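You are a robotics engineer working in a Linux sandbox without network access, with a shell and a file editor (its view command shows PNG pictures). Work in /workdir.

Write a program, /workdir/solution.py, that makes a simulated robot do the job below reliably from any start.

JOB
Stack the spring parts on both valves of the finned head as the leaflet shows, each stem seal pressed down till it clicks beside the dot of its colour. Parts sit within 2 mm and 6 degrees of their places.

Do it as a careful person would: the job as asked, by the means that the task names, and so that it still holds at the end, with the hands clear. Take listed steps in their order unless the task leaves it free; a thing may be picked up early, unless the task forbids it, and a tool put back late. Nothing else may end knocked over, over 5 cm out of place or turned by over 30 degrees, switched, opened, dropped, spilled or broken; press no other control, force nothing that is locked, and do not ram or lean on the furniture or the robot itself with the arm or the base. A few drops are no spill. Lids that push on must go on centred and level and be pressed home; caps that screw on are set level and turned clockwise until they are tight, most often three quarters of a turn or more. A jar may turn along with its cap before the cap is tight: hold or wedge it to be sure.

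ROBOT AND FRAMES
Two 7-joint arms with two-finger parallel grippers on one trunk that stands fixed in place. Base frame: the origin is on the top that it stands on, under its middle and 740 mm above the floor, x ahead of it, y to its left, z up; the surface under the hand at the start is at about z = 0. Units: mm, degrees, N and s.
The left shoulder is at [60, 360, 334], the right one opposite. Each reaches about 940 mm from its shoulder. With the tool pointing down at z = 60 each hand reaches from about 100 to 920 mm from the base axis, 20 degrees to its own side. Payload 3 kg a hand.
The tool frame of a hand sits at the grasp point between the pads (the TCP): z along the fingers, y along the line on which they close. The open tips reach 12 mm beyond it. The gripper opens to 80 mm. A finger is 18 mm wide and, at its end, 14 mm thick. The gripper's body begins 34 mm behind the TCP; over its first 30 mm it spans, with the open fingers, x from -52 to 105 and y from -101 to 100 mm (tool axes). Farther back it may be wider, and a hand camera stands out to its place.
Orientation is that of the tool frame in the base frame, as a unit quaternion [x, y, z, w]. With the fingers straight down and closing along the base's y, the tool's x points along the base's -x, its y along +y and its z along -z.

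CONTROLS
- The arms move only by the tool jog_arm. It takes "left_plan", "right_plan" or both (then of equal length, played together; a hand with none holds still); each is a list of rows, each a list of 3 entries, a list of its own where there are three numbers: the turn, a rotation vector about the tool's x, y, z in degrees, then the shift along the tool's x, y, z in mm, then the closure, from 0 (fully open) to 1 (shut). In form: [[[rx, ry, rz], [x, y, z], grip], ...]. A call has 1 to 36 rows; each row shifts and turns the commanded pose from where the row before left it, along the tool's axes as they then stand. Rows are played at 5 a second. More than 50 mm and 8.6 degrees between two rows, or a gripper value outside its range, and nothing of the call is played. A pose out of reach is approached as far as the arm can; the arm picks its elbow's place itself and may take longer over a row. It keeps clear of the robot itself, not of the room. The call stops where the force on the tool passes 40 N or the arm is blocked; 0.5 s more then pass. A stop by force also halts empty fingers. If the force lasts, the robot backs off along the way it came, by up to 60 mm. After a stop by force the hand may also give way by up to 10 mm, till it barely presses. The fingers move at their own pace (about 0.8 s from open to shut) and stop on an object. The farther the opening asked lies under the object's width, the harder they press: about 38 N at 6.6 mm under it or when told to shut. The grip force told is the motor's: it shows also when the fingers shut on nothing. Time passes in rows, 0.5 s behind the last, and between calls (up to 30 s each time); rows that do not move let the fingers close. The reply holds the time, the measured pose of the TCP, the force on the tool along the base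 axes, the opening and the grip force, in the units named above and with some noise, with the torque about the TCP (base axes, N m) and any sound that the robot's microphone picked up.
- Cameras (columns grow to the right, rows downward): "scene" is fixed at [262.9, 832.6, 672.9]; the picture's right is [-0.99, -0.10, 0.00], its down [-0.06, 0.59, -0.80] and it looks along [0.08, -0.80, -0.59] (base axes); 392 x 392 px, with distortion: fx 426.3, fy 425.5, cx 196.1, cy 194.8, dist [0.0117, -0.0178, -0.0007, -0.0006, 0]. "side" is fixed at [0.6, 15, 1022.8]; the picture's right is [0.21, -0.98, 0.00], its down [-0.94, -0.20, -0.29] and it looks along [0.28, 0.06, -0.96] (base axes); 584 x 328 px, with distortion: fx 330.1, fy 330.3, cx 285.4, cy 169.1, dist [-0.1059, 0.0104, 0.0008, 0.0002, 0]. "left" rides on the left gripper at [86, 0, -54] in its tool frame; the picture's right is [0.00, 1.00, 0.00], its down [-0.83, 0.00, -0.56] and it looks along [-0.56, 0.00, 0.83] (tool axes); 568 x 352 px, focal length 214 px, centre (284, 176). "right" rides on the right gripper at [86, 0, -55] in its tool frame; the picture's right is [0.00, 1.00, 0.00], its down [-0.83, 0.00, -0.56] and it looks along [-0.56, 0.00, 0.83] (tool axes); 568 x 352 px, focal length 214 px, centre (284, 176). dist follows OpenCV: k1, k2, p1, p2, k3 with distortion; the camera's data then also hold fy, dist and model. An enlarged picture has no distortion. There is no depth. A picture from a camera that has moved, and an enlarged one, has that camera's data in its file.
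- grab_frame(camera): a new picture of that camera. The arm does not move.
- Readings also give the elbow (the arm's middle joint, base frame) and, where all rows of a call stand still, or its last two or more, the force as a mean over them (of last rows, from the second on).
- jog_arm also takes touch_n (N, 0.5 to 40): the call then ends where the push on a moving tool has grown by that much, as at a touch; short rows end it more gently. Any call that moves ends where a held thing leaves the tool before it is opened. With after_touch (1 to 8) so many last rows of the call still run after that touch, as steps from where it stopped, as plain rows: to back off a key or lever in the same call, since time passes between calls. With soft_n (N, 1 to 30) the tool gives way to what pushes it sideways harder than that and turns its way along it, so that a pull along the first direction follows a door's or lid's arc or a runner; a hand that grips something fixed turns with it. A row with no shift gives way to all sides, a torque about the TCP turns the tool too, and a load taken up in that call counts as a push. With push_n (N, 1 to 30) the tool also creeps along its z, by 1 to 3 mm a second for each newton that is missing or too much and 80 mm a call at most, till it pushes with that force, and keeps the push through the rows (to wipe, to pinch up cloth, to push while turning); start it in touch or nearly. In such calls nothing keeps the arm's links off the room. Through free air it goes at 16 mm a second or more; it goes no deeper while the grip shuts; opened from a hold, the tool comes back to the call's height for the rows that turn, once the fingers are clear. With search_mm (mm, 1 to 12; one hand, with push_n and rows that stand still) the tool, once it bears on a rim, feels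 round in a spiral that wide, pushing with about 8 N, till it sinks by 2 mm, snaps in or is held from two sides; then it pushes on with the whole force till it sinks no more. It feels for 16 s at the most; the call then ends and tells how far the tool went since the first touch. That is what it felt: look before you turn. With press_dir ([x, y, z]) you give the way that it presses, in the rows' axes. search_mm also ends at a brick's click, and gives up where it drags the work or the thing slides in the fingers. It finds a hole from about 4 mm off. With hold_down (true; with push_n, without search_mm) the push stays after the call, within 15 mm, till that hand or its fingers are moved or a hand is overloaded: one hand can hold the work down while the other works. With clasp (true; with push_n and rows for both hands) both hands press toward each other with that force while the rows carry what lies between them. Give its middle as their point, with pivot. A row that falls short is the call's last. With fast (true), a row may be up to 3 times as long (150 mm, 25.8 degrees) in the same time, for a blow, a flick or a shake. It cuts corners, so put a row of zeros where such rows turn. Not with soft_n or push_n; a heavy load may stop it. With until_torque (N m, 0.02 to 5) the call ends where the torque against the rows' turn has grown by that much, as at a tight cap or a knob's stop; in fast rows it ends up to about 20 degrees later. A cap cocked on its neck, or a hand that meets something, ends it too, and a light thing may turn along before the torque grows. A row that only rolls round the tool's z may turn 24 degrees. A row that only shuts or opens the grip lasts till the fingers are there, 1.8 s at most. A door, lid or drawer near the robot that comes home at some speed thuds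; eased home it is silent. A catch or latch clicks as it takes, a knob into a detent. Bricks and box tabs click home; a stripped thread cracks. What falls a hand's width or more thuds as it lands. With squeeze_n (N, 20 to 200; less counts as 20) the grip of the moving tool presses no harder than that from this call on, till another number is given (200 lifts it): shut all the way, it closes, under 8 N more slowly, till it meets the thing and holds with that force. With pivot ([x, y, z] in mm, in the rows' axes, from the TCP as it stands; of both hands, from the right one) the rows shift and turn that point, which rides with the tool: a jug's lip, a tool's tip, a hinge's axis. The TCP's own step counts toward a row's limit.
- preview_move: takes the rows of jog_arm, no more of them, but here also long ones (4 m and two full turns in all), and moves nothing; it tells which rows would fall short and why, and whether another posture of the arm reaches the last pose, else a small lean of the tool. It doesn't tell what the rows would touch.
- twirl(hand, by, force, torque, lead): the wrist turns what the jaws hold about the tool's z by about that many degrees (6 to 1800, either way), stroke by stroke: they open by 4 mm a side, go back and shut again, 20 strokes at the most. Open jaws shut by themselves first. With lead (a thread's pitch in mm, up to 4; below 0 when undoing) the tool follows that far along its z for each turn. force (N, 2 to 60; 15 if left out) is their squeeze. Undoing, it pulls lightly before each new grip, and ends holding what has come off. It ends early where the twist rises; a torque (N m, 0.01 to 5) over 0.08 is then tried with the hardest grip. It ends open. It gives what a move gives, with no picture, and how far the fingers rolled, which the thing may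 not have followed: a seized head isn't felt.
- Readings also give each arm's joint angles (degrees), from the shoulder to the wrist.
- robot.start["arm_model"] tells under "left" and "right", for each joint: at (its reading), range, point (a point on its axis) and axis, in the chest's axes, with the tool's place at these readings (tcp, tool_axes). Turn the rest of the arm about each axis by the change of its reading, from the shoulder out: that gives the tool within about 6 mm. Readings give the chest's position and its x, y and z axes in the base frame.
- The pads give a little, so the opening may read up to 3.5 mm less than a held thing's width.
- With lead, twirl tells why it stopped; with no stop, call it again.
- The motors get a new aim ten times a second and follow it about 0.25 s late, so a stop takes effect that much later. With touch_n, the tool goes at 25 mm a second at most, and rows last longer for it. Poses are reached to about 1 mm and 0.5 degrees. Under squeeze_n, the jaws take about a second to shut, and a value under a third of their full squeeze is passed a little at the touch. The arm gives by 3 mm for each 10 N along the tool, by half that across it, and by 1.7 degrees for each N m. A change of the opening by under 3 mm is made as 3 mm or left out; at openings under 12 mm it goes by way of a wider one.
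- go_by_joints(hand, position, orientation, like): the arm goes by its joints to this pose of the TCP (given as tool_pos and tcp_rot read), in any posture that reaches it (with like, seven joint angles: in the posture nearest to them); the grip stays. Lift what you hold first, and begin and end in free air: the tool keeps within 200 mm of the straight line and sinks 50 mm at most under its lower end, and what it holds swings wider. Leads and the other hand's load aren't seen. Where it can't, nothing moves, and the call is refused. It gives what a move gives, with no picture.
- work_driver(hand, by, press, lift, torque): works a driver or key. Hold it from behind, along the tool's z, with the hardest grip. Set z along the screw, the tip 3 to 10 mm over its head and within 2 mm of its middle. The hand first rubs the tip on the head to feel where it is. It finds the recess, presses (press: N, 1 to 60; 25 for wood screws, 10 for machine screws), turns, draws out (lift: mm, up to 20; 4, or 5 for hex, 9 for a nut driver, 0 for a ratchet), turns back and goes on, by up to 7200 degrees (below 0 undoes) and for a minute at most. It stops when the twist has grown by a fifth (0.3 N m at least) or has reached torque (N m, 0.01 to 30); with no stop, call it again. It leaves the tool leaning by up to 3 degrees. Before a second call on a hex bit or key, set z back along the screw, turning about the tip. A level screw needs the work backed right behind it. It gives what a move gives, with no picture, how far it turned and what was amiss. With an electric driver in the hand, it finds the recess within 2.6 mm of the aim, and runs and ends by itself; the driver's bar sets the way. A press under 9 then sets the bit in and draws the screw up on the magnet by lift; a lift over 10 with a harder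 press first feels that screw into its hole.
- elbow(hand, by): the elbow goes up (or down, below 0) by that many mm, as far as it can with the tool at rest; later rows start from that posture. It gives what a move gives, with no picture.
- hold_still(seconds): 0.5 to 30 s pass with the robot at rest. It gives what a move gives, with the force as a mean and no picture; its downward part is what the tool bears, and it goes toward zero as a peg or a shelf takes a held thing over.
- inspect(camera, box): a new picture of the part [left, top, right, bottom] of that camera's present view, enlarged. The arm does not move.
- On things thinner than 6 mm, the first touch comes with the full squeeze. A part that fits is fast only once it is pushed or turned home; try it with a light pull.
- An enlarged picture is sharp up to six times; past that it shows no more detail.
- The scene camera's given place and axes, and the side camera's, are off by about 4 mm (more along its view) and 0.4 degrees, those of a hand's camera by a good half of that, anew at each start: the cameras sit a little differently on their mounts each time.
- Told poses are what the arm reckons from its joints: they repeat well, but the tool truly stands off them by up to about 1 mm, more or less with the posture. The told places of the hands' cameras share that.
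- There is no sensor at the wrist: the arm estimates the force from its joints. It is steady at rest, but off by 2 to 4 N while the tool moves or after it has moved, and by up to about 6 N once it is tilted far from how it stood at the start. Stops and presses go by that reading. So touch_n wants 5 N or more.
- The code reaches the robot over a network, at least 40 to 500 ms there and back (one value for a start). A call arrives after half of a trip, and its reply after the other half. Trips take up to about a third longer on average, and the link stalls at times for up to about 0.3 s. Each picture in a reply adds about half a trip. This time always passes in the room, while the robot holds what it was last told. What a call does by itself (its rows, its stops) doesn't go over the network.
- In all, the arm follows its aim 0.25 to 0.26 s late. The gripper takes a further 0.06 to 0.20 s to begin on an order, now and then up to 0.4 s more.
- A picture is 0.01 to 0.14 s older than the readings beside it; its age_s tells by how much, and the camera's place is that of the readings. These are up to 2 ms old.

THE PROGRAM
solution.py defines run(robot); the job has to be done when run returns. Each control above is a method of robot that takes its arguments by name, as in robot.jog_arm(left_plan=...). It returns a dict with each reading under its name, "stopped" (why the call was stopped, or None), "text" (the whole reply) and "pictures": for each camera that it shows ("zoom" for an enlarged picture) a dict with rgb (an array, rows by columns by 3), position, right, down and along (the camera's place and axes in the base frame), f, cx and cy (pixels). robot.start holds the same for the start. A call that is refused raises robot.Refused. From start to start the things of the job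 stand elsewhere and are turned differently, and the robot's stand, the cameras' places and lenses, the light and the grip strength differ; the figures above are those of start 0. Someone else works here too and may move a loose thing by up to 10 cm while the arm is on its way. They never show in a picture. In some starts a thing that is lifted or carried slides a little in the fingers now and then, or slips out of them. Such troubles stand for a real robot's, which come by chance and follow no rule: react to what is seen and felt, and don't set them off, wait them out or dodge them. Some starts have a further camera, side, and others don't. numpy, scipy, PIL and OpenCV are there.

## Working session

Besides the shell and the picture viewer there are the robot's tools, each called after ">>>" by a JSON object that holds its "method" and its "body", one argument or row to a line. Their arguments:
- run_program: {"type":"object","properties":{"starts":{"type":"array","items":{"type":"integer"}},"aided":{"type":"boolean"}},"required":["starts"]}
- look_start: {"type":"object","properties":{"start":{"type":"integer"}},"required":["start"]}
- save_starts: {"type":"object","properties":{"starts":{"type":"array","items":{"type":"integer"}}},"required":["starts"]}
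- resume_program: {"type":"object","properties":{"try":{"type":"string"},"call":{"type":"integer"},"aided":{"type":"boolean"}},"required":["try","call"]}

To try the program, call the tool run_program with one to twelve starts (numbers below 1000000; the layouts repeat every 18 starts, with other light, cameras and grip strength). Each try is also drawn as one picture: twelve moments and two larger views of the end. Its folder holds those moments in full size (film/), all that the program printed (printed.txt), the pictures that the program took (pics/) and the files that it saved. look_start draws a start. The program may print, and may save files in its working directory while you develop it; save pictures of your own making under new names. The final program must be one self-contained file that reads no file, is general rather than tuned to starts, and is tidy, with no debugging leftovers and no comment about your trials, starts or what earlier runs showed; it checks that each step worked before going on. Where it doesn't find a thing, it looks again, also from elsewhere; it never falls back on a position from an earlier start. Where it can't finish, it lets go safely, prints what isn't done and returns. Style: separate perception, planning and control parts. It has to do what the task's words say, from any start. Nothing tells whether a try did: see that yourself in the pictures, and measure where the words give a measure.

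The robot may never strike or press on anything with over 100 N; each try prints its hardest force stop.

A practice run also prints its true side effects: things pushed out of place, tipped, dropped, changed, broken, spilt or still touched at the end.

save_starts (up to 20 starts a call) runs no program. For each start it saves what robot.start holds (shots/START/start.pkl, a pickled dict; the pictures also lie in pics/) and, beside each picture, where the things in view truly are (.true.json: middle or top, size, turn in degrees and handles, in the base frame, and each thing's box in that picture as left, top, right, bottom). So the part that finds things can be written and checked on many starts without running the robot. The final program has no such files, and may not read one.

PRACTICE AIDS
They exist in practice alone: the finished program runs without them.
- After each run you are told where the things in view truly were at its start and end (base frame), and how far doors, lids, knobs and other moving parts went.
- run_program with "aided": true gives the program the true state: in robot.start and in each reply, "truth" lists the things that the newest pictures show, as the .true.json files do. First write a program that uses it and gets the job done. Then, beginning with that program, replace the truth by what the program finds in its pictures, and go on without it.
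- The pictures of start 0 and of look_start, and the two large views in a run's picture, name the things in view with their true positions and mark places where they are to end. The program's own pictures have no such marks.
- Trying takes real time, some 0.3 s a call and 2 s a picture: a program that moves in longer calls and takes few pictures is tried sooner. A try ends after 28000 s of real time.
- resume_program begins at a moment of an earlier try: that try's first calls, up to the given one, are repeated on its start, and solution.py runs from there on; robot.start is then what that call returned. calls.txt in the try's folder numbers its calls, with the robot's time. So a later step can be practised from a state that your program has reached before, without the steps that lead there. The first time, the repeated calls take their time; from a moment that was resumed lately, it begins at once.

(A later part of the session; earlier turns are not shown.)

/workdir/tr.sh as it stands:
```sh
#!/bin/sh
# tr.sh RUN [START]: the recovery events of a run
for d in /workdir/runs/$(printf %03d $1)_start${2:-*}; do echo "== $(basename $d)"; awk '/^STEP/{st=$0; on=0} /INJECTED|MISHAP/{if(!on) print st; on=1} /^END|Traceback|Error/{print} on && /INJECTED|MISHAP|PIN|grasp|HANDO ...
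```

>>> {"method": "run_program", "body": {
  "starts": [1,3,6,8,10,13,14,17]
}}

```text
start 1: the program ran to its end; ended at 287 s after 199 calls; force stops 0; side effects: none; picture: runs/031_start1/film.png
truly, at the start (base frame, mm): finned head middle [283.0, -3.0, 54.0], turned 54.0 degrees; spring seat middle [272.0, 155.0, 16.0], turned -90.0 degrees; inner spring middle [259.0, -226.0, 23.0], turned -93.0 degrees; outer spring middle [255.0, -295.0, 25.0], turned -93.0 degrees; spring retainer middle [272.0, 265.0, 16.0], turned -90.0 degrees; spring seat middle [328.0, 155.0, 16.0], turned -90.0 degrees; inner spring middle [315.0, -229.0, 23.0], turned -93.0 degrees; outer spring middle [311.0, -298.0, 25.0], turned -93.0 degrees; spring retainer middle [328.0, 265.0, 16.0], turned -90.0 degrees; green stem seal middle [272.0, 210.0, 11.0], turned -90.0 degrees; red stem seal middle [328.0, 210.0, 11.0], turned -90.0 degrees; spring leaflet middle [556.0, -34.0, 133.0], turned -75.0 degrees
truly, at the end (base frame, mm): finned head middle [283.0, -3.0, 54.0], turned 54.0 degrees; spring seat middle [300.0, 20.0, 61.0], turned -15.0 degrees; inner spring middle [259.0, -226.0, 23.0], turned -93.0 degrees; outer spring middle [255.0, -295.0, 25.0], turned -93.0 degrees; spring retainer middle [272.0, 264.0, 16.0], turned -90.0 degrees; spring seat middle [266.0, -27.0, 61.0], turned 122.0 degrees; inner spring middle [315.0, -229.0, 23.0], turned -93.0 degrees; outer spring middle [311.0, -298.0, 25.0], turned -93.0 degrees; spring retainer middle [328.0, 264.0, 16.0], turned -90.0 degrees; green stem seal middle [272.0, 209.0, 11.0], turned -90.0 degrees; red stem seal middle [328.0, 209.0, 11.0], turned -90.0 degrees; spring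 leaflet middle [556.0, -34.0, 133.0], turned -75.0 degrees; seal tray middle [300.0, 209.0, 9.0], turned -90.0 degrees; spring tray middle [285.0, -262.0, 8.0], turned -93.0 degrees
Looking again: the spring seat slipped out of the fingers
Looking again: the spring seat slipped out of the fingers

start 3: the program ran to its end; ended at 746 s after 449 calls; force stops 0; side effects: none; picture: runs/031_start3/film.png
truly, at the start (base frame, mm): finned head middle [321.0, -95.0, 54.0], turned -22.0 degrees; spring seat middle [276.0, 55.0, 16.0], turned -87.0 degrees; inner spring middle [270.0, -305.0, 23.0], turned -76.0 degrees; outer spring middle [287.0, -373.0, 25.0], turned -76.0 degrees; spring retainer middle [271.0, 165.0, 16.0], turned -87.0 degrees; spring seat middle [332.0, 57.0, 16.0], turned -87.0 degrees; inner spring middle [325.0, -292.0, 23.0], turned -76.0 degrees; outer spring middle [342.0, -360.0, 25.0], turned -76.0 degrees; spring retainer middle [327.0, 167.0, 16.0], turned -87.0 degrees; green stem seal middle [273.0, 110.0, 11.0], turned -87.0 degrees; red stem seal middle [329.0, 112.0, 11.0], turned -87.0 degrees; spring leaflet middle [561.0, -68.0, 133.0], turned -80.0 degrees; spring tray middle [306.0, -332.0, 8.0], turned -76.0 degrees; seal tray middle [301.0, 111.0, 9.0], turned -87.0 degrees
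truly, at the end (base frame, mm): finned head middle [321.0, -95.0, 54.0], turned -22.0 degrees; spring seat middle [348.0, -106.0, 61.0], turned -94.0 degrees; inner spring middle [270.0, -305.0, 23.0], turned -76.0 degrees; outer spring middle [287.0, -373.0, 25.0], turned -76.0 degrees; spring retainer middle [271.0, 166.0, 16.0], turned -87.0 degrees; spring seat middle [297.0, 140.0, 8.0], turned 156.0 degrees; inner spring middle [325.0, -292.0, 23.0], turned -76.0 degrees; outer spring middle [342.0, -360.0, 25.0], turned -76.0 degrees; spring retainer middle [328.0, 169.0, 16.0], turned -87.0 degrees; green stem seal middle [274.0, 111.0, 11.0], turned -87.0 degrees; red stem seal middle [330.0, 114.0, 11.0], turned -87.0 degrees; seal tray middle [302.0, 112.0, 9.0], turned -87.0 degrees; spring leaflet middle [561.0, -68.0, 133.0], turned -80.0 degrees
Looking again: the spring seat slipped out of the fingers
Looking again: the spring seat slipped out of the fingers
Looking again: the right hand met something
Looking again: the right hand met something
Looking again: the right hand met something
Looking again: the right hand met something
Looking again: the right hand met something
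Looking again: the right hand met something
Looking again: the right hand met something
Looking again: the right hand met something
Looking again: the right hand met something
Looking again: the right hand met something
Looking again: the right hand met something
Looking again: the right hand met something
Giving up: the spring seat can't be brought home. Not done: spring seat by the green dot

start 6: the program ran to its end; ended at 493 s after 300 calls; force stops 0; side effects: none; picture: runs/031_start6/film.png
truly, at the start (base frame, mm): finned head middle [309.0, -42.0, 54.0], turned 90.0 degrees; spring seat middle [222.0, 105.0, 16.0], turned -90.0 degrees; inner spring middle [229.0, -308.0, 23.0], turned -55.0 degrees; outer spring middle [270.0, -365.0, 25.0], turned -55.0 degrees; spring retainer middle [222.0, 215.0, 16.0], turned -90.0 degrees; spring seat middle [278.0, 105.0, 16.0], turned -90.0 degrees; inner spring middle [275.0, -275.0, 23.0], turned -55.0 degrees; outer spring middle [316.0, -333.0, 25.0], turned -55.0 degrees; spring retainer middle [278.0, 215.0, 16.0], turned -90.0 degrees; green stem seal middle [222.0, 160.0, 11.0], turned -90.0 degrees; red stem seal middle [278.0, 160.0, 11.0], turned -90.0 degrees; spring leaflet middle [536.0, -36.0, 133.0], turned -100.0 degrees; spring tray middle [272.0, -320.0, 8.0], turned -55.0 degrees; seal tray middle [250.0, 160.0, 9.0], turned -90.0 degrees
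truly, at the end (base frame, mm): finned head middle [309.0, -42.0, 54.0], turned 90.0 degrees; spring seat middle [309.0, -71.0, 61.0], turned 83.0 degrees; inner spring middle [229.0, -308.0, 23.0], turned -55.0 degrees; outer spring middle [270.0, -365.0, 25.0], turned -55.0 degrees; spring retainer middle [222.0, 215.0, 16.0], turned -90.0 degrees; spring seat middle [309.0, -13.0, 61.0], turned -30.0 degrees; inner spring middle [275.0, -275.0, 23.0], turned -55.0 degrees; outer spring middle [316.0, -333.0, 25.0], turned -55.0 degrees; spring retainer middle [278.0, 215.0, 16.0], turned -90.0 degrees; green stem seal middle [222.0, 160.0, 11.0], turned -90.0 degrees; red stem seal middle [278.0, 160.0, 11.0], turned -90.0 degrees; spring leaflet middle [536.0, -36.0, 133.0], turned -100.0 degrees; seal tray middle [250.0, 160.0, 9.0], turned -90.0 degrees
Looking again: the spring seat slipped out of the fingers
Looking again: the spring seat slipped out of the fingers
Looking again: the spring seat slipped out of the fingers
Looking again: the fingers missed the spring seat

start 8: the program ran to its end; ended at 614 s after 367 calls; force stops 0; side effects: none; picture: runs/031_start8/film.png
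truly, at the start (base frame, mm): finned head middle [259.0, 8.0, 54.0], turned 72.0 degrees; spring seat middle [272.0, 155.0, 16.0], turned -90.0 degrees; inner spring middle [253.0, -178.0, 23.0], turned -93.0 degrees; outer spring middle [249.0, -248.0, 25.0], turned -93.0 degrees; spring retainer middle [272.0, 265.0, 16.0], turned -90.0 degrees; spring seat middle [328.0, 155.0, 16.0], turned -90.0 degrees; inner spring middle [309.0, -181.0, 23.0], turned -93.0 degrees; outer spring middle [305.0, -251.0, 25.0], turned -93.0 degrees; spring retainer middle [328.0, 265.0, 16.0], turned -90.0 degrees; green stem seal middle [272.0, 210.0, 11.0], turned -90.0 degrees; red stem seal middle [328.0, 210.0, 11.0], turned -90.0 degrees; spring leaflet middle [564.0, -18.0, 133.0], turned -94.0 degrees; seal tray middle [300.0, 210.0, 9.0], turned -90.0 degrees; spring tray middle [279.0, -215.0, 8.0], turned -93.0 degrees
truly, at the end (base frame, mm): finned head middle [259.0, 8.0, 54.0], turned 72.0 degrees; spring seat middle [265.0, 128.0, 12.0], turned -48.0 degrees; inner spring middle [253.0, -178.0, 23.0], turned -93.0 degrees; outer spring middle [249.0, -248.0, 25.0], turned -93.0 degrees; spring retainer middle [272.0, 265.0, 16.0], turned -90.0 degrees; spring seat middle [328.0, 155.0, 16.0], turned -90.0 degrees; inner spring middle [309.0, -181.0, 23.0], turned -93.0 degrees; outer spring middle [305.0, -251.0, 25.0], turned -93.0 degrees; spring retainer middle [328.0, 265.0, 16.0], turned -90.0 degrees; green stem seal middle [272.0, 210.0, 11.0], turned -90.0 degrees; red stem seal middle [328.0, 210.0, 11.0], turned -90.0 degrees; spring leaflet middle [564.0, -18.0, 133.0], turned -94.0 degrees; seal tray middle [300.0, 210.0, 9.0], turned -90.0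 degrees; spring tray middle [279.0, -215.0, 8.0], turned -93.0 degrees
Looking again: the spring seat slipped out of the fingers
Looking again: the right hand met something
Looking again: the right hand met something
Looking again: the right hand met something
Looking again: the right hand met something
Looking again: the right hand met something
Looking again: the right hand met something
Looking again: the right hand met something
Looking again: the right hand met something
Looking again: the right hand met something
Looking again: the right hand met something
Looking again: the right hand met something
Giving up: the spring seat can't be brought home. Not done: spring seat by the red dot, spring seat by the green dot

start 10: the program ran to its end; ended at 599 s after 353 calls; force stops 0; side effects: none; picture: runs/031_start10/film.png
truly, at the start (base frame, mm): finned head middle [306.0, -11.0, 54.0], turned 73.0 degrees; spring seat middle [222.0, 155.0, 16.0], turned -90.0 degrees; inner spring middle [221.0, -211.0, 23.0], turned -80.0 degrees; outer spring middle [233.0, -280.0, 25.0], turned -80.0 degrees; spring retainer middle [222.0, 265.0, 16.0], turned -90.0 degrees; spring seat middle [278.0, 155.0, 16.0], turned -90.0 degrees; inner spring middle [276.0, -201.0, 23.0], turned -80.0 degrees; outer spring middle [288.0, -270.0, 25.0], turned -80.0 degrees; spring retainer middle [278.0, 265.0, 16.0], turned -90.0 degrees; green stem seal middle [222.0, 210.0, 11.0], turned -90.0 degrees; red stem seal middle [278.0, 210.0, 11.0], turned -90.0 degrees; spring leaflet middle [528.0, -74.0, 133.0], turned -81.0 degrees; spring tray middle [255.0, -240.0, 8.0], turned -80.0 degrees; seal tray middle [250.0, 210.0, 9.0], turned -90.0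 degrees
truly, at the end (base frame, mm): finned head middle [306.0, -11.0, 54.0], turned 73.0 degrees; spring seat middle [223.0, 155.0, 16.0], turned -90.0 degrees; inner spring middle [221.0, -211.0, 23.0], turned -80.0 degrees; outer spring middle [233.0, -280.0, 25.0], turned -80.0 degrees; spring retainer middle [222.0, 265.0, 16.0], turned -90.0 degrees; spring seat middle [282.0, 144.0, 15.0], turned -88.0 degrees; inner spring middle [276.0, -201.0, 23.0], turned -80.0 degrees; outer spring middle [288.0, -270.0, 25.0], turned -80.0 degrees; spring retainer middle [278.0, 265.0, 16.0], turned -90.0 degrees; green stem seal middle [222.0, 210.0, 11.0], turned -90.0 degrees; red stem seal middle [278.0, 210.0, 11.0], turned -90.0 degrees; spring leaflet middle [528.0, -74.0, 133.0], turned -81.0 degrees; seal tray middle [251.0, 210.0, 9.0], turned -90.0 degrees; spring tray middle [255.0, -240.0, 8.0], turned -80.0 degrees
Looking again: the spring seat slipped out of the fingers
Looking again: the right hand met something
Looking again: the right hand met something
Looking again: the right hand met something
Looking again: the right hand met something
Looking again: the right hand met something
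Looking again: the right hand met something
Looking again: the right hand met something
Looking again: the right hand met something
Looking again: the right hand met something
Looking again: the right hand met something
Looking again: the right hand met something
Giving up: the spring seat can't be brought home. Not done: spring seat by the red dot, spring seat by the green dot

start 13: the program ran to its end; ended at 851 s after 602 calls; force stops 1, the hardest at 40 N; side effects: none; picture: runs/031_start13/film.png
truly, at the start (base frame, mm): finned head middle [185.0, -19.0, 54.0], turned -90.0 degrees; spring seat middle [222.0, 155.0, 16.0], turned -90.0 degrees; inner spring middle [199.0, -207.0, 23.0], turned -92.0 degrees; outer spring middle [196.0, -277.0, 25.0], turned -92.0 degrees; spring retainer middle [222.0, 265.0, 16.0], turned -90.0 degrees; spring seat middle [278.0, 155.0, 16.0], turned -90.0 degrees; inner spring middle [255.0, -210.0, 23.0], turned -92.0 degrees; outer spring middle [252.0, -280.0, 25.0], turned -92.0 degrees; spring retainer middle [278.0, 265.0, 16.0], turned -90.0 degrees; spring leaflet middle [477.0, -84.0, 133.0], turned -84.0 degrees; seal tray middle [250.0, 210.0, 9.0], turned -90.0 degrees
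truly, at the end (base frame, mm): finned head middle [185.0, -19.0, 54.0], turned -90.0 degrees; spring seat middle [184.0, -48.0, 61.0], turned -106.0 degrees; inner spring middle [199.0, -207.0, 23.0], turned -92.0 degrees; outer spring middle [196.0, -277.0, 25.0], turned -92.0 degrees; spring retainer middle [222.0, 267.0, 16.0], turned -89.0 degrees; spring seat middle [185.0, 10.0, 61.0], turned 104.0 degrees; inner spring middle [255.0, -210.0, 23.0], turned -92.0 degrees; outer spring middle [252.0, -280.0, 25.0], turned -92.0 degrees; spring retainer middle [278.0, 268.0, 16.0], turned -89.0 degrees; green stem seal middle [222.0, 212.0, 11.0], turned -89.0 degrees; red stem seal middle [278.0, 212.0, 11.0], turned -89.0 degrees; spring leaflet middle [477.0, -84.0, 133.0], turned -84.0 degrees; seal tray middle [250.0, 212.0, 9.0], turned -89.0 degrees; spring tray middle [226.0, -244.0, 8.0], turned -92.0 degrees
Looking again: the spring seat slipped out of the fingers
Looking again: the fingers missed the spring seat
Looking again: the spring seat slipped out of the fingers
Looking again: the spring seat slipped out of the fingers
Looking again: the right hand met something
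Looking again: the right hand met something
Looking again: the right hand met something
Looking again: the right hand met something
Looking again: the right hand met something
Looking again: the right hand met something
Looking again: the right hand met something
Looking again: the right hand met something
Looking again: the right hand met something
Looking again: the right hand met something

start 14: the program ran to its end; ended at 715 s after 512 calls; force stops 0; side effects: none; picture: runs/031_start14/film.png
truly, at the start (base frame, mm): finned head middle [185.0, 61.0, 54.0], turned 74.0 degrees; spring seat middle [227.0, 206.0, 16.0], turned -91.0 degrees; inner spring middle [232.0, -202.0, 23.0], turned -59.0 degrees; outer spring middle [267.0, -262.0, 25.0], turned -59.0 degrees; spring retainer middle [230.0, 316.0, 16.0], turned -91.0 degrees; spring seat middle [283.0, 205.0, 16.0], turned -91.0 degrees; inner spring middle [280.0, -174.0, 23.0], turned -59.0 degrees; outer spring middle [315.0, -234.0, 25.0], turned -59.0 degrees; spring retainer middle [286.0, 315.0, 16.0], turned -91.0 degrees; green stem seal middle [229.0, 261.0, 11.0], turned -91.0 degrees; red stem seal middle [285.0, 260.0, 11.0], turned -91.0 degrees; spring leaflet middle [515.0, 98.0, 133.0], turned -87.0 degrees; seal tray middle [257.0, 261.0, 9.0], turned -91.0 degrees; spring tray middle [273.0, -218.0, 8.0], turned -59.0 degrees
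truly, at the end (base frame, mm): finned head middle [185.0, 61.0, 54.0], turned 74.0 degrees; spring seat middle [177.0, 33.0, 61.0], turned 149.0 degrees; inner spring middle [232.0, -202.0, 23.0], turned -59.0 degrees; outer spring middle [267.0, -262.0, 25.0], turned -59.0 degrees; spring retainer middle [230.0, 317.0, 16.0], turned -91.0 degrees; spring seat middle [193.0, 89.0, 61.0], turned -167.0 degrees; inner spring middle [280.0, -174.0, 23.0], turned -59.0 degrees; outer spring middle [315.0, -234.0, 25.0], turned -59.0 degrees; spring retainer middle [286.0, 316.0, 16.0], turned -91.0 degrees; green stem seal middle [228.0, 262.0, 11.0], turned -91.0 degrees; red stem seal middle [284.0, 261.0, 11.0], turned -91.0 degrees; spring leaflet middle [515.0, 98.0, 133.0], turned -87.0 degrees; spring tray middle [273.0, -218.0, 8.0], turned -59.0 degrees; seal tray middle [256.0, 261.0, 9.0], turned -91.0 degrees
Looking again: the spring seat slipped out of the fingers
Looking again: the right hand was stopped on its way
Looking again: the right hand was stopped on its way
Looking again: the right hand was stopped on its way
Looking again: the right hand was stopped on its way
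Looking again: the right hand was stopped on its way
Looking again: the spring seat slipped out of the fingers
Looking again: no hand can get at the spring seat
Looking again: no hand can get at the spring seat
Looking again: no hand can get at the spring seat
Looking again: the spring seat slipped out of the fingers
Looking again: the spring seat slipped out of the fingers

start 17: the program ran to its end; ended at 247 s after 193 calls; force stops 0; side effects: none; picture: runs/031_start17/film.png
truly, at the start (base frame, mm): finned head middle [263.0, -110.0, 54.0], turned 152.0 degrees; spring seat middle [222.0, 55.0, 16.0], turned -90.0 degrees; inner spring middle [238.0, -325.0, 23.0], turned -68.0 degrees; outer spring middle [264.0, -390.0, 25.0], turned -68.0 degrees; spring retainer middle [222.0, 165.0, 16.0], turned -90.0 degrees; spring seat middle [278.0, 55.0, 16.0], turned -90.0 degrees; inner spring middle [290.0, -304.0, 23.0], turned -68.0 degrees; outer spring middle [316.0, -369.0, 25.0], turned -68.0 degrees; spring retainer middle [278.0, 165.0, 16.0], turned -90.0 degrees; green stem seal middle [222.0, 110.0, 11.0], turned -90.0 degrees; red stem seal middle [278.0, 110.0, 11.0], turned -90.0 degrees; spring leaflet middle [495.0, -97.0, 133.0], turned -87.0 degrees; spring tray middle [277.0, -347.0, 8.0], turned -68.0 degrees; seal tray middle [250.0, 110.0, 9.0], turned -90.0 degrees
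truly, at the end (base frame, mm): finned head middle [263.0, -110.0, 54.0], turned 152.0 degrees; spring seat middle [289.0, -124.0, 61.0], turned -59.0 degrees; inner spring middle [238.0, -325.0, 23.0], turned -68.0 degrees; outer spring middle [264.0, -390.0, 25.0], turned -68.0 degrees; spring retainer middle [222.0, 165.0, 16.0], turned -90.0 degrees; spring seat middle [237.0, -97.0, 61.0], turned -75.0 degrees; inner spring middle [290.0, -304.0, 23.0], turned -68.0 degrees; outer spring middle [316.0, -369.0, 25.0], turned -68.0 degrees; spring retainer middle [278.0, 165.0, 16.0], turned -90.0 degrees; green stem seal middle [222.0, 110.0, 11.0], turned -90.0 degrees; red stem seal middle [278.0, 110.0, 11.0], turned -90.0 degrees; spring leaflet middle [495.0, -97.0, 133.0], turned -87.0 degrees; seal tray middle [250.0, 110.0, 9.0], turned -90.0 degrees
Looking again: the spring seat slipped out of the fingers
Looking again: the spring seat slipped out of the fingers
```

```bash
cd /workdir && for s in 3 8 10; do ./tr.sh 31 $s | grep -v "PIN.* no" | cut -c1-125 | head -22; done; for s in 13 14 6; do ./tr.sh 31 $s | grep -v "PIN.* no" | cut -c1-125 | head -34; done
```

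```text
== 031_start3
STEP seat red #3 t [3.9]
 INJECTED DROP #87 1 12 [332.7 58.6 112.72]
!! MISHAP #89 the seat slipped out of the fingers
 #106 PIN seat OK s 0.82 t 0.30 [335.83 53.2 16.21] lean 32.3 px 4.7
 grasp #110 right [336.59 52.47 23.43] yaw 121 tilt 8 open 12 inhand [0. 0. 7.3] slant 24 bite 2.5
 shut #117 29.6 37.3
 SETDOWN #118 inhand [ 0.23 -0. 9.65] slant 24 bite 2.0
 #141 PIN seat OK s 0.67 t 0.30 [296.64 140.03 7.97] lean 0.4 px 4.6
 grasp #145 right [275.25 55.89 23.5 ] yaw 75 tilt 0 open 12 inhand [0. 0. 8.] slant 0 bite 2.5
 shut #151 29.1 36.4
 #157 held s 0.77 [ 0.95 -0.1 8.24] tilt [ 3.25 -0.55] kept [ 0.95 -0.1 8.24]
 INJECTED DROP #159 6 10 [ 349.31 -104.34 131.32]
!! MISHAP #161 the seat slipped out of the fingers
 #186 PIN seat OK s 0.82 t 0.30 [ 348.91 -105.29 60.69] lean 0.3 px 4.7
STEP seat green #186 t [281.9]
!! MISHAP #192 the right hand met something
 #209 PIN seat OK s 0.77 t 0.24 [296.41 139.26 8.02] lean 0.2 px 4.7
 grasp #213 right [296.41 139.26 16.02] yaw 45 tilt 0 open 12 inhand [0. 0. 8.] slant 0 bite 2.5
!! MISHAP #215 the right hand met something
 #232 PIN seat OK s 0.74 t 0.23 [296.18 139.58 7.4 ] lean 0.5 px 4.6
 grasp #236 right [296.18 139.58 15.4 ] yaw 105 tilt 0 open 12 inhand [0. 0. 8.] slant 0 bite 2.5
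== 031_start8
STEP seat red #3 t [4.2]
 INJECTED DROP #87 11 14 [268.38 47.48 129.72]
!! MISHAP #89 the seat slipped out of the fingers
 #114 PIN seat OK s 0.75 t 0.30 [265.14 128.42 11.97] lean 16.9 px 4.6
 grasp #118 right [265.11 131.14 20.23] yaw 119 tilt 18 open 12 inhand [0. 0. 8.69] slant 1 bite 2.5
!! MISHAP #122 the right hand met something
 #139 PIN seat OK s 0.77 t 0.30 [265.09 128.48 12.25] lean 17.0 px 4.8
 grasp #143 right [265.2 130.94 19.86] yaw 61 tilt 18 open 12 inhand [0. 0. 8.] slant 1 bite 2.5
!! MISHAP #145 the right hand met something
 #162 PIN seat OK s 0.76 t 0.28 [265.05 128.34 12.5 ] lean 17.2 px 4.8
 grasp #166 right [264.95 131.39 22.74] yaw 211 tilt 17 open 12 inhand [ 0. 0. 10.68] slant 1 bite 1.2
!! MISHAP #170 the right hand met something
 #188 PIN seat OK s 0.74 t 0.30 [264.98 128.47 12.16] lean 16.9 px 4.8
 grasp #192 right [265.1 131.45 22.07] yaw 149 tilt 17 open 6 inhand [ 0. 0. 10.35] slant 0 bite 1.5
!! MISHAP #194 the right hand met something
 #211 PIN seat OK s 0.75 t 0.30 [265.07 128.28 12.41] lean 17.3 px 4.8
 grasp #215 right [265.11 131.51 19.67] yaw 90 tilt 24 open 12 inhand [0. 0. 7.94] slant 7 bite 2.5
!! MISHAP #219 the right hand met something
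 #237 PIN seat OK s 0.71 t 0.30 [265.09 128.32 11.57] lean 16.4 px 4.7
 grasp #241 right [265.09 131.33 21.8 ] yaw 180 tilt 16 open 6 inhand [ 0. 0. 10.66] slant 1 bite 1.2
!! MISHAP #243 the right hand met something
== 031_start10
STEP seat red #3 t [5.5]
 INJECTED DROP #88 2 10 [283.71 139.12 129.93]
!! MISHAP #90 the seat slipped out of the fingers
 #107 PIN seat OK s 0.78 t 0.30 [282.91 145.21 16.05] lean 32.6 px 4.8
 grasp #111 right [283.13 145.28 22.79] yaw 106 tilt 2 open 12 inhand [0. 0. 6.74] slant 33 bite 2.5
!! MISHAP #115 the right hand met something
 #132 PIN seat OK s 0.75 t 0.28 [282.8 145.21 15.99] lean 32.8 px 4.6
 grasp #136 right [281.32 145.07 22.09] yaw 127 tilt 14 open 12 inhand [0. 0. 6.28] slant 38 bite 2.5
!! MISHAP #138 the right hand met something
 #155 PIN seat OK s 0.82 t 0.30 [282.91 145.25 15.86] lean 32.2 px 4.6
 grasp #159 right [283.12 145.31 22.63] yaw 106 tilt 2 open 12 inhand [0. 0. 6.77] slant 32 bite 2.5
!! MISHAP #163 the right hand met something
 #180 PIN seat OK s 0.77 t 0.29 [282.58 145.21 15.76] lean 32.3 px 4.6
 grasp #184 right [281.1 145.07 21.91] yaw 128 tilt 14 open 12 inhand [0. 0. 6.32] slant 38 bite 2.5
!! MISHAP #186 the right hand met something
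 #203 PIN seat OK s 0.79 t 0.29 [282.87 145.4 15.37] lean 32.0 px 4.6
 grasp #207 right [283.1 145.47 22.16] yaw 106 tilt 2 open 12 inhand [0. 0. 6.79] slant 32 bite 2.5
!! MISHAP #209 the right hand met something
 #226 PIN seat OK s 0.82 t 0.29 [282.81 145.21 15.91] lean 32.3 px 4.6
 grasp #230 right [281.31 145.06 22.06] yaw 128 tilt 14 open 12 inhand [0. 0. 6.33] slant 38 bite 2.5
!! MISHAP #232 the right hand met something
== 031_start13
STEP seat red #3 t [4.7]
 INJECTED DROP #87 10 12 [188.86 -25.76 129.82]
!! MISHAP #89 the seat slipped out of the fingers
 #114 PIN seat OK s 0.70 t 0.30 [214.24 -32.17 61.19] lean 179.8 px 4.6
 grasp #118 right [216.36 -32.17 71.78] yaw 0 tilt 16 open 12 inhand [-0.88 0. 10.77] slant 164 bite 2.5
 #123 right {} [216.2, -32.3, 72.4] F [1.6, -1.0, 1.9] w 32.2 0.1  passed its limit at 40 N 
!! MISHAP #125 the fingers missed the seat
 #142 PIN seat OK s 0.63 t 0.30 [214.01 -32.88 60.69] lean 179.7 px 4.6
 grasp #145 right [215.45 -33.71 72.5 ] yaw -30 tilt 8 open 12 inhand [ 0. 0. 11.92] slant 172 bite 2.5
 shut #151 29.0 35.4
 HANDOVER #152 inhand [ 0.44 -0. 11.96] slant 172 bite 2.5
 shut #164 29.2 34.9
 handed #167 inhand [-0.1 0. 8.26] slant 0 bite 2.5
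 INJECTED DROP #169 1 17 [314.14 -1.92 255.99]
!! MISHAP #171 the seat slipped out of the fingers
 #203 PIN seat OK s 0.77 t 0.17 [266.15 -61.4 3.08] lean 0.1 px 4.3
 grasp #207 left [267.71 -61.4 14.17] yaw -180 tilt 8 open 12 inhand [ 0. 0. 11.2] slant 8 bite 0.8
 shut #213 29.0 34.7
 #219 held s 0.83 [-0.9 -0.54 11.32] tilt [-0.1 8.08] kept [-0.9 -0.54 11.32]
 #223 left {'touch_n': 14} [182.5, -48.9, 74.3] F [-2.1, 1.7, 0.3] w 29.0 34.9 
STEP seat green #228 t [320.3]
 INJECTED DROP #253 4 11 [255.25 117.75 129.71]
!! MISHAP #255 the seat slipped out of the fingers
 #280 PIN seat OK s 0.77 t 0.20 [254.57 114.46 11.14] lean 36.2 px 4.5
 grasp #284 right [254.58 114.46 17.6 ] yaw 90 tilt 0 open 12 inhand [0. 0. 6.46] slant 36 bite 2.5
!! MISHAP #286 the right hand met something
 #303 PIN seat OK s 0.76 t 0.21 [254.63 114.7 11.12] lean 35.7 px 4.6
 grasp #307 right [254.63 114.7 17.62] yaw 90 tilt 0 open 12 inhand [0. 0. 6.5] slant 36 bite 2.5
!! MISHAP #309 the right hand met something
 #326 PIN seat OK s 0.75 t 0.24 [254.83 114.49 10.98] lean 35.2 px 4.6
 grasp #330 right [254.82 114.49 17.52] yaw 90 tilt 0 open 12 inhand [0. 0. 6.53] slant 35 bite 2.5
!! MISHAP #332 the right hand met something
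 #349 PIN seat OK s 0.78 t 0.25 [254.67 114.3 10.89] lean 35.4 px 4.6
== 031_start14
STEP seat red #3 t [5.2]
 INJECTED DROP #87 3 18 [223.73 198.92 129.78]
!! MISHAP #89 the seat slipped out of the fingers
 #107 PIN seat OK s 0.63 t 0.27 [219.8 207.16 16.15] lean 34.5 px 4.6
 grasp #118 right [218.49 208. 23.94] yaw 190 tilt 11 open 12 inhand [0. 0. 7.95] slant 25 bite 2.5
 shut #124 29.2 34.7
 SETDOWN #125 inhand [-0.09 0. 8.3 ] slant 25 bite 2.5
!! MISHAP #129 the right hand was stopped on its way
 SETDOWN #139 inhand [-0.09 0. 8.3 ] slant 25 bite 2.5
!! MISHAP #143 the right hand was stopped on its way
 SETDOWN #153 inhand [-0.09 0. 8.3 ] slant 25 bite 2.5
!! MISHAP #157 the right hand was stopped on its way
 SETDOWN #167 inhand [-0.09 0. 8.3 ] slant 25 bite 2.5
!! MISHAP #171 the right hand was stopped on its way
 SETDOWN #182 inhand [-0.09 0. 8.3 ] slant 25 bite 2.5
!! MISHAP #186 the right hand was stopped on its way
 SETDOWN #196 inhand [-0.09 0. 8.3 ] slant 25 bite 2.5
 #220 PIN seat OK s 0.77 t 0.30 [ 305.2 -120.02 8.81] lean 23.3 px 4.4
 grasp #224 right [283.61 204.71 23.5 ] yaw 180 tilt 0 open 12 inhand [0. 0. 8.] slant 0 bite 2.5
 shut #230 29.9 35.0
 #236 held s 0.69 [0.57 0.61 7.65] tilt [1.2 0.25] kept [0.57 0.61 7.65]
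 #240 right {'touch_n': 14} [192.5, 90.0, 74.6] F [1.7, 1.2, -1.4] w 29.9 34.5 
STEP seat green #245 t [305.4]
 INJECTED DROP #272 7 13 [234.5 -35.5 137.28]
!! MISHAP #274 the seat slipped out of the fingers
 #292 PIN seat OK s 0.41 t 0.17 [ 290.06 -133.06 -6.51] lean 65.4 px 4.3
!! MISHAP #292 no hand can get at the seat
 #310 PIN seat OK s 0.42 t 0.10 [ 291.77 -134.9 -4.21] lean 112.3 px 4.3
!! MISHAP #310 no hand can get at the seat
 #328 PIN seat OK s 0.41 t 0.12 [ 290.39 -131.17 -1.62] lean 114.2 px 4.4
!! MISHAP #328 no hand can get at the seat
 #420 PIN seat OK s 0.64 t 0.01 [238.65 -43.17 2.72] lean 2.2 px 4.5
 grasp #424 left [243.85 -46.17 13. ] yaw -210 tilt 0 open 12 inhand [-6. 0. 10.28] slant 0 bite 1.8
== 031_start6
STEP seat red #3 t [5.4]
 INJECTED DROP #87 1 9 [277.5 104.9 112.64]
!! MISHAP #89 the seat slipped out of the fingers
 #107 PIN seat OK s 0.72 t 0.29 [277.58 105.2 15.41] lean 1.0 px 4.6
 grasp #111 right [277.58 105.2 23.41] yaw 60 tilt 0 open 12 inhand [0. 0. 8.] slant 0 bite 2.5
 shut #117 29.6 41.5
 #123 held s 0.76 [0.92 0.16 7.5 ] tilt [-0.62 -0.41] kept [0.92 0.16 7.5 ]
 #127 right {'touch_n': 14} [308.0, -12.5, 75.3] F [-0.4, 0.8, 0.8] w 29.6 41.8 
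STEP seat green #132 t [192.6]
 INJECTED DROP #145 2 11 [222.1 105.1 129.78]
!! MISHAP #147 the seat slipped out of the fingers
 #165 PIN seat OK s 0.78 t 0.30 [221.47 104.93 15.46] lean 0.9 px 4.6
 grasp #169 right [221.47 104.93 23.46] yaw 150 tilt 0 open 12 inhand [0. 0. 8.] slant 0 bite 2.5
 shut #175 29.6 41.2
 INJECTED DROP #178 4 11 [243.7 61.57 129.77]
!! MISHAP #180 the seat slipped out of the fingers
 #206 PIN seat OK s 0.70 t 0.29 [241.11 66.36 11.18] lean 35.7 px 4.6
 grasp #210 right [241.18 60.36 17.67] yaw 90 tilt 0 open 12 inhand [-6. 0. 6.5] slant 36 bite 2.5
 shut #216 29.6 41.5
 SETDOWN #217 inhand [-6.19 0. 6.87] slant 36 bite 2.5
 #241 PIN seat OK s 0.83 t 0.30 [382.19 260.31 2.59] lean 0.8 px 4.5
 grasp #245 right [382.19 260.31 13. ] yaw 180 tilt 0 open 12 inhand [ 0. 0. 10.41] slant 0 bite 1.5
!! MISHAP #253 the fingers missed the seat
 #271 PIN seat OK s 0.80 t 0.25 [382.09 260.87 2.63] lean 0.8 px 4.6
 grasp #275 right [382.09 260.87 13. ] yaw 210 tilt 0 open 12 inhand [ 0. 0. 10.37] slant 0 bite 1.5
 shut #281 29.6 40.7
 #287 held s 0.82 [-0.47 0.15 9.19] tilt [-0.16 -0.31] kept [-0.47 0.15 9.19]
 #291 right {'touch_n': 14} [308.7, -71.6, 74.9] F [-1.4, -1.0, 1.0] w 29.6 40.9 
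END real 421 s cpu 74 s #300
```

```bash
cd /workdir; wc -l src/*.py; cat mk.sh; cat tr.sh; cat src/e_arm.py
```

```text
  108 src/a_geometry.py
  253 src/b_models.py
  450 src/c_fit.py
  413 src/d_plan.py
  173 src/e_arm.py
  417 src/f_job.py
  102 src/z_dev.py
 1916 total
#!/bin/sh
# mk.sh final | mk.sh [chance of an injected drop per carry]
cd /workdir
if [ "$1" = final ]; then cat src/[a-y]_*.py > solution.py; else cat src/[a-z]_*.py | sed "s/__INJECT__/${1:-0}/; s/__WHICH__/$2/; s/__STEPS__/${3:-:}/" > solution.py; fi
python -c "import solution" && wc -l solution.py
#!/bin/sh
# tr.sh RUN [START]: the recovery events of a run
for d in /workdir/runs/$(printf %03d $1)_start${2:-*}; do echo "== $(basename $d)"; awk '/^STEP/{st=$0; on=0} /INJECTED|MISHAP/{if(!on) print st; on=1} /^END|Traceback|Error/{print} on && /INJECTED|MISHAP|PIN|grasp|HANDOVER|handed|SETDOWN|shut|push_n|passed its|held s|touch_n.: 14/' $d/trace.txt | sed 's/  */ /g; s/spring //; s/stem //' | grep -v -E 'PIN.* no s 0.[012]' | sed "s,the force on the tool,,; s,(the readings.*,," | cut -c1-130; done

# ======================================================================================
# Control
# ======================================================================================

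class Mishap(Exception):
    """Something didn't go as planned; a new look may mend it."""


class Arm:
    """One arm with its gripper and its camera."""

    GIVE = 0.3                                  # mm for each N along the tool

    def __init__(self, robot, name):
        self.robot, self.name = robot, name
        self.side = 1 if name == "right" else -1
        self.heard = ""                         # the sounds since this was last cleared
        self.read(robot.start)
        self.aim = self.pose                    # the pose that it was last told
        self.opening = FULL_OPENING             # the opening that it was last told
        first = View(robot.start["pictures"][name])
        self.mount = self.pose.inv() @ first.told
        self.cast = colour_cast(first, self.pose, self.width)
        self.correction = None                  # of the camera's told pose, once it is calibrated
        self.held = None                        # the part in the fingers, in the tool's frame

    def read(self, reply):
        self.pose = Pose(reply[f"{self.name}_tool_pos"], Rotation.from_quat(reply[f"{self.name}_tcp_rot"]).as_matrix())
        self.width, self.squeeze = reply[f"{self.name}_grip_width"], reply[f"{self.name}_gripper_force"]
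        self.heard += str(reply.get("heard") or "")

    @property
    def shape(self):
        return hand_shape(self.width, self.held)

    def plan(self, poses):
        steps = [a.inv() @ b for a, b in zip([self.aim] + poses, poses)]
        closure = 1 - self.opening / FULL_OPENING
        return {f"{self.name}_plan": [[rotvec(step.R).tolist(), step.p.tolist(), closure] for step in steps]}

    def play(self, poses, **options):
        """Play the poses, up to a stop. Gives the last reply."""
        poses = poses or [self.aim]
        for first in range(0, len(poses), 36):
            chunk = poses[first:first + 36]
            reply = self.robot.jog_arm(**self.plan(chunk), **options)
            self.read(reply)
            self.aim = self.pose if reply["stopped"] else chunk[-1]
            if reply["stopped"]:
                break
        if self.held and not self.grips(self.held):
            name = self.held.kind.name
            self.let_go()
            raise Mishap(f"the {name} slipped out of the fingers")
        return reply

    def grips(self, held):
        """Whether the fingers' opening and force are those of holding a part like this."""
        fits = self.width > 3 if is_askew(held) else -4.5 < self.width - 2 * held.kind.shape.radius < 1.5
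        return fits and self.squeeze > 1.5

    def move(self, *stops, **options):
        """Go through the stops. Tells whether it got there."""
        reply = self.play(path(self.aim, list(stops), self.side, 25 if self.held else 45), **options)
        off = norm(self.pose.p - stops[-1].p)
        if off > 3 and not reply["stopped"]:
            self.settle()
        return off < 8 and not reply["stopped"]

    def go(self, *stops, **options):
        if not self.move(*stops, **options):
            raise Mishap(f"the {self.name} hand was stopped on its way")

    def way_to(self, goal, obstacles, then=(), opening=None):
        """A clear way to the goal that the arm can follow, and go on from through further stops."""
        shape = hand_shape(opening, self.held) if opening else self.shape
        for way in ways(self.aim, goal, self.side, shape, obstacles):
            poses = path(self.aim, way + list(then), self.side, 70, 25) or [self.aim]
            verdict = self.robot.preview_move(**self.plan(poses[::-1][::len(poses) // 37 + 1][::-1]))["text"]
            if "every row is in reach" in verdict:
                return way
            if "no clear posture" in verdict:
                break
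        return None

    def follow(self, way):
        """Follow a way; where it goes down among the things, by feel."""
        high = [stop.p[2] > DECK_Z + STEM_TOP + 10 for stop in way]
        last = max(np.flatnonzero(high), default=-1)
        if last >= 0:
            self.go(*way[:last + 1])
        if way[last + 1:]:
            self.go(*way[last + 1:], touch_n=9)

    def travel(self, goal, obstacles, then=(), opening=None):
        """Go to the goal and come to rest there, if there is a way. Tells whether there was."""
        way = self.way_to(goal, obstacles, then, opening)
        if way:
            self.opening = opening or self.opening
            self.follow(way)
            self.settle()
        return bool(way)

    def settle(self):
        """Let the arm come to rest. Further moves count from where it truly is."""
        self.read(self.robot.hold_still(seconds=0.6))
        self.aim = self.pose

    def push(self, force, seconds, **options):
        """Push straight down with that force."""
        reply = self.play([self.aim] * int(5 * seconds), push_n=force, press_dir=(-self.aim.R[2]).tolist(), **options)
        self.aim = self.pose.shifted(-Z * self.GIVE * max(reply[f"{self.name}_contact_force"][2], 0))
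        return reply

    def set_jaws(self, opening):
        self.opening = min(opening, FULL_OPENING)
        self.play([self.aim] * 2)

    def tighten(self, kind):
        """Shut the fingers all the way, unless that would squash the part: it is soft, and has no peg in it."""
        if self.opening and not (kind.soft and self.width < 2 * kind.shape.radius - 1.1):
            self.set_jaws(0)
            self.settle()

    def grip(self, part, square=True):
        """Shut the fingers on the part. They centre it, and square it if it is nearly so."""
        kind, pose, before = part.kind, self.pose.inv() @ part.pose, self.opening
        axis = unit(pose.axis * (1, 0, 1)) if square else pose.axis
        held = Part(kind, Pose(pose.p * (1, 0, 1), swing(pose.axis, axis) @ pose.R))
        self.set_jaws(((2 * kind.shape.radius if square else kind.shape.height) - 2.5) * kind.soft)
        self.settle()
        self.tighten(kind)
        if not self.grips(held):
            self.set_jaws(before)
            raise Mishap(f"the fingers missed the {kind.name}")
        self.held = held

    def feel_way(self, *stops):
        """Go gently through the stops, and creep over the last bit; a touch just short of the end will do."""
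        goal = stops[-1]
        if self.move(*stops[:-1], goal.shifted(-3 * goal.axis), touch_n=8):
            self.settle()
            self.play(path(self.aim, [goal], self.side, 0.6), touch_n=8)
        short = (goal.p - self.pose.p) @ goal.axis
        if norm(self.pose.p - goal.p) > 2.5:
            raise Mishap(f"the {self.name} hand met something")
        if short > 0.6:                         # fingers that rest on something can't shut
            self.move(self.aim.shifted(-(0.4 + (self.aim.p - self.pose.p) @ goal.axis) * goal.axis))

    def let_go(self):
        held, self.held = self.held, None
        self.set_jaws(max(self.width, 2 * half_width(held)) + 8)

    def view(self, picture, screens):
        hand = [(Boxes(finger_boxes(self.width)), self.pose)]
        return View(picture, self.correction or Pose(), self.cast, hand + screens)

    def look(self):
        return self.view(self.robot.grab_frame(camera=self.name)["pictures"][self.name], [])

    def zoom(self, point, radius, screens):
        """An enlarged view of what lies within the radius of the point, or None if it is out of sight."""
        whole = self.robot.start["pictures"][self.name]
        size = vec(*np.shape(whole["rgb"])[1::-1])
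        q = (self.pose @ self.mount).inv() @ point
        middle = vec(whole["cx"], whole["cy"]) + whole["f"] * q[:2] / max(q[2], 1.0)
        if np.any(middle < 0) or np.any(middle > size):
            return None
        half = size / 2 * np.clip(2 * radius * whole["f"] * norm(q) / q[2] ** 2 / size[1], 1 / 6, 1)
        middle = np.clip(middle, half, size - half)
        reply = self.robot.inspect(camera=self.name, box=[*(middle - half), *(middle + half)])
        return self.view(reply["pictures"]["zoom"], screens)
```

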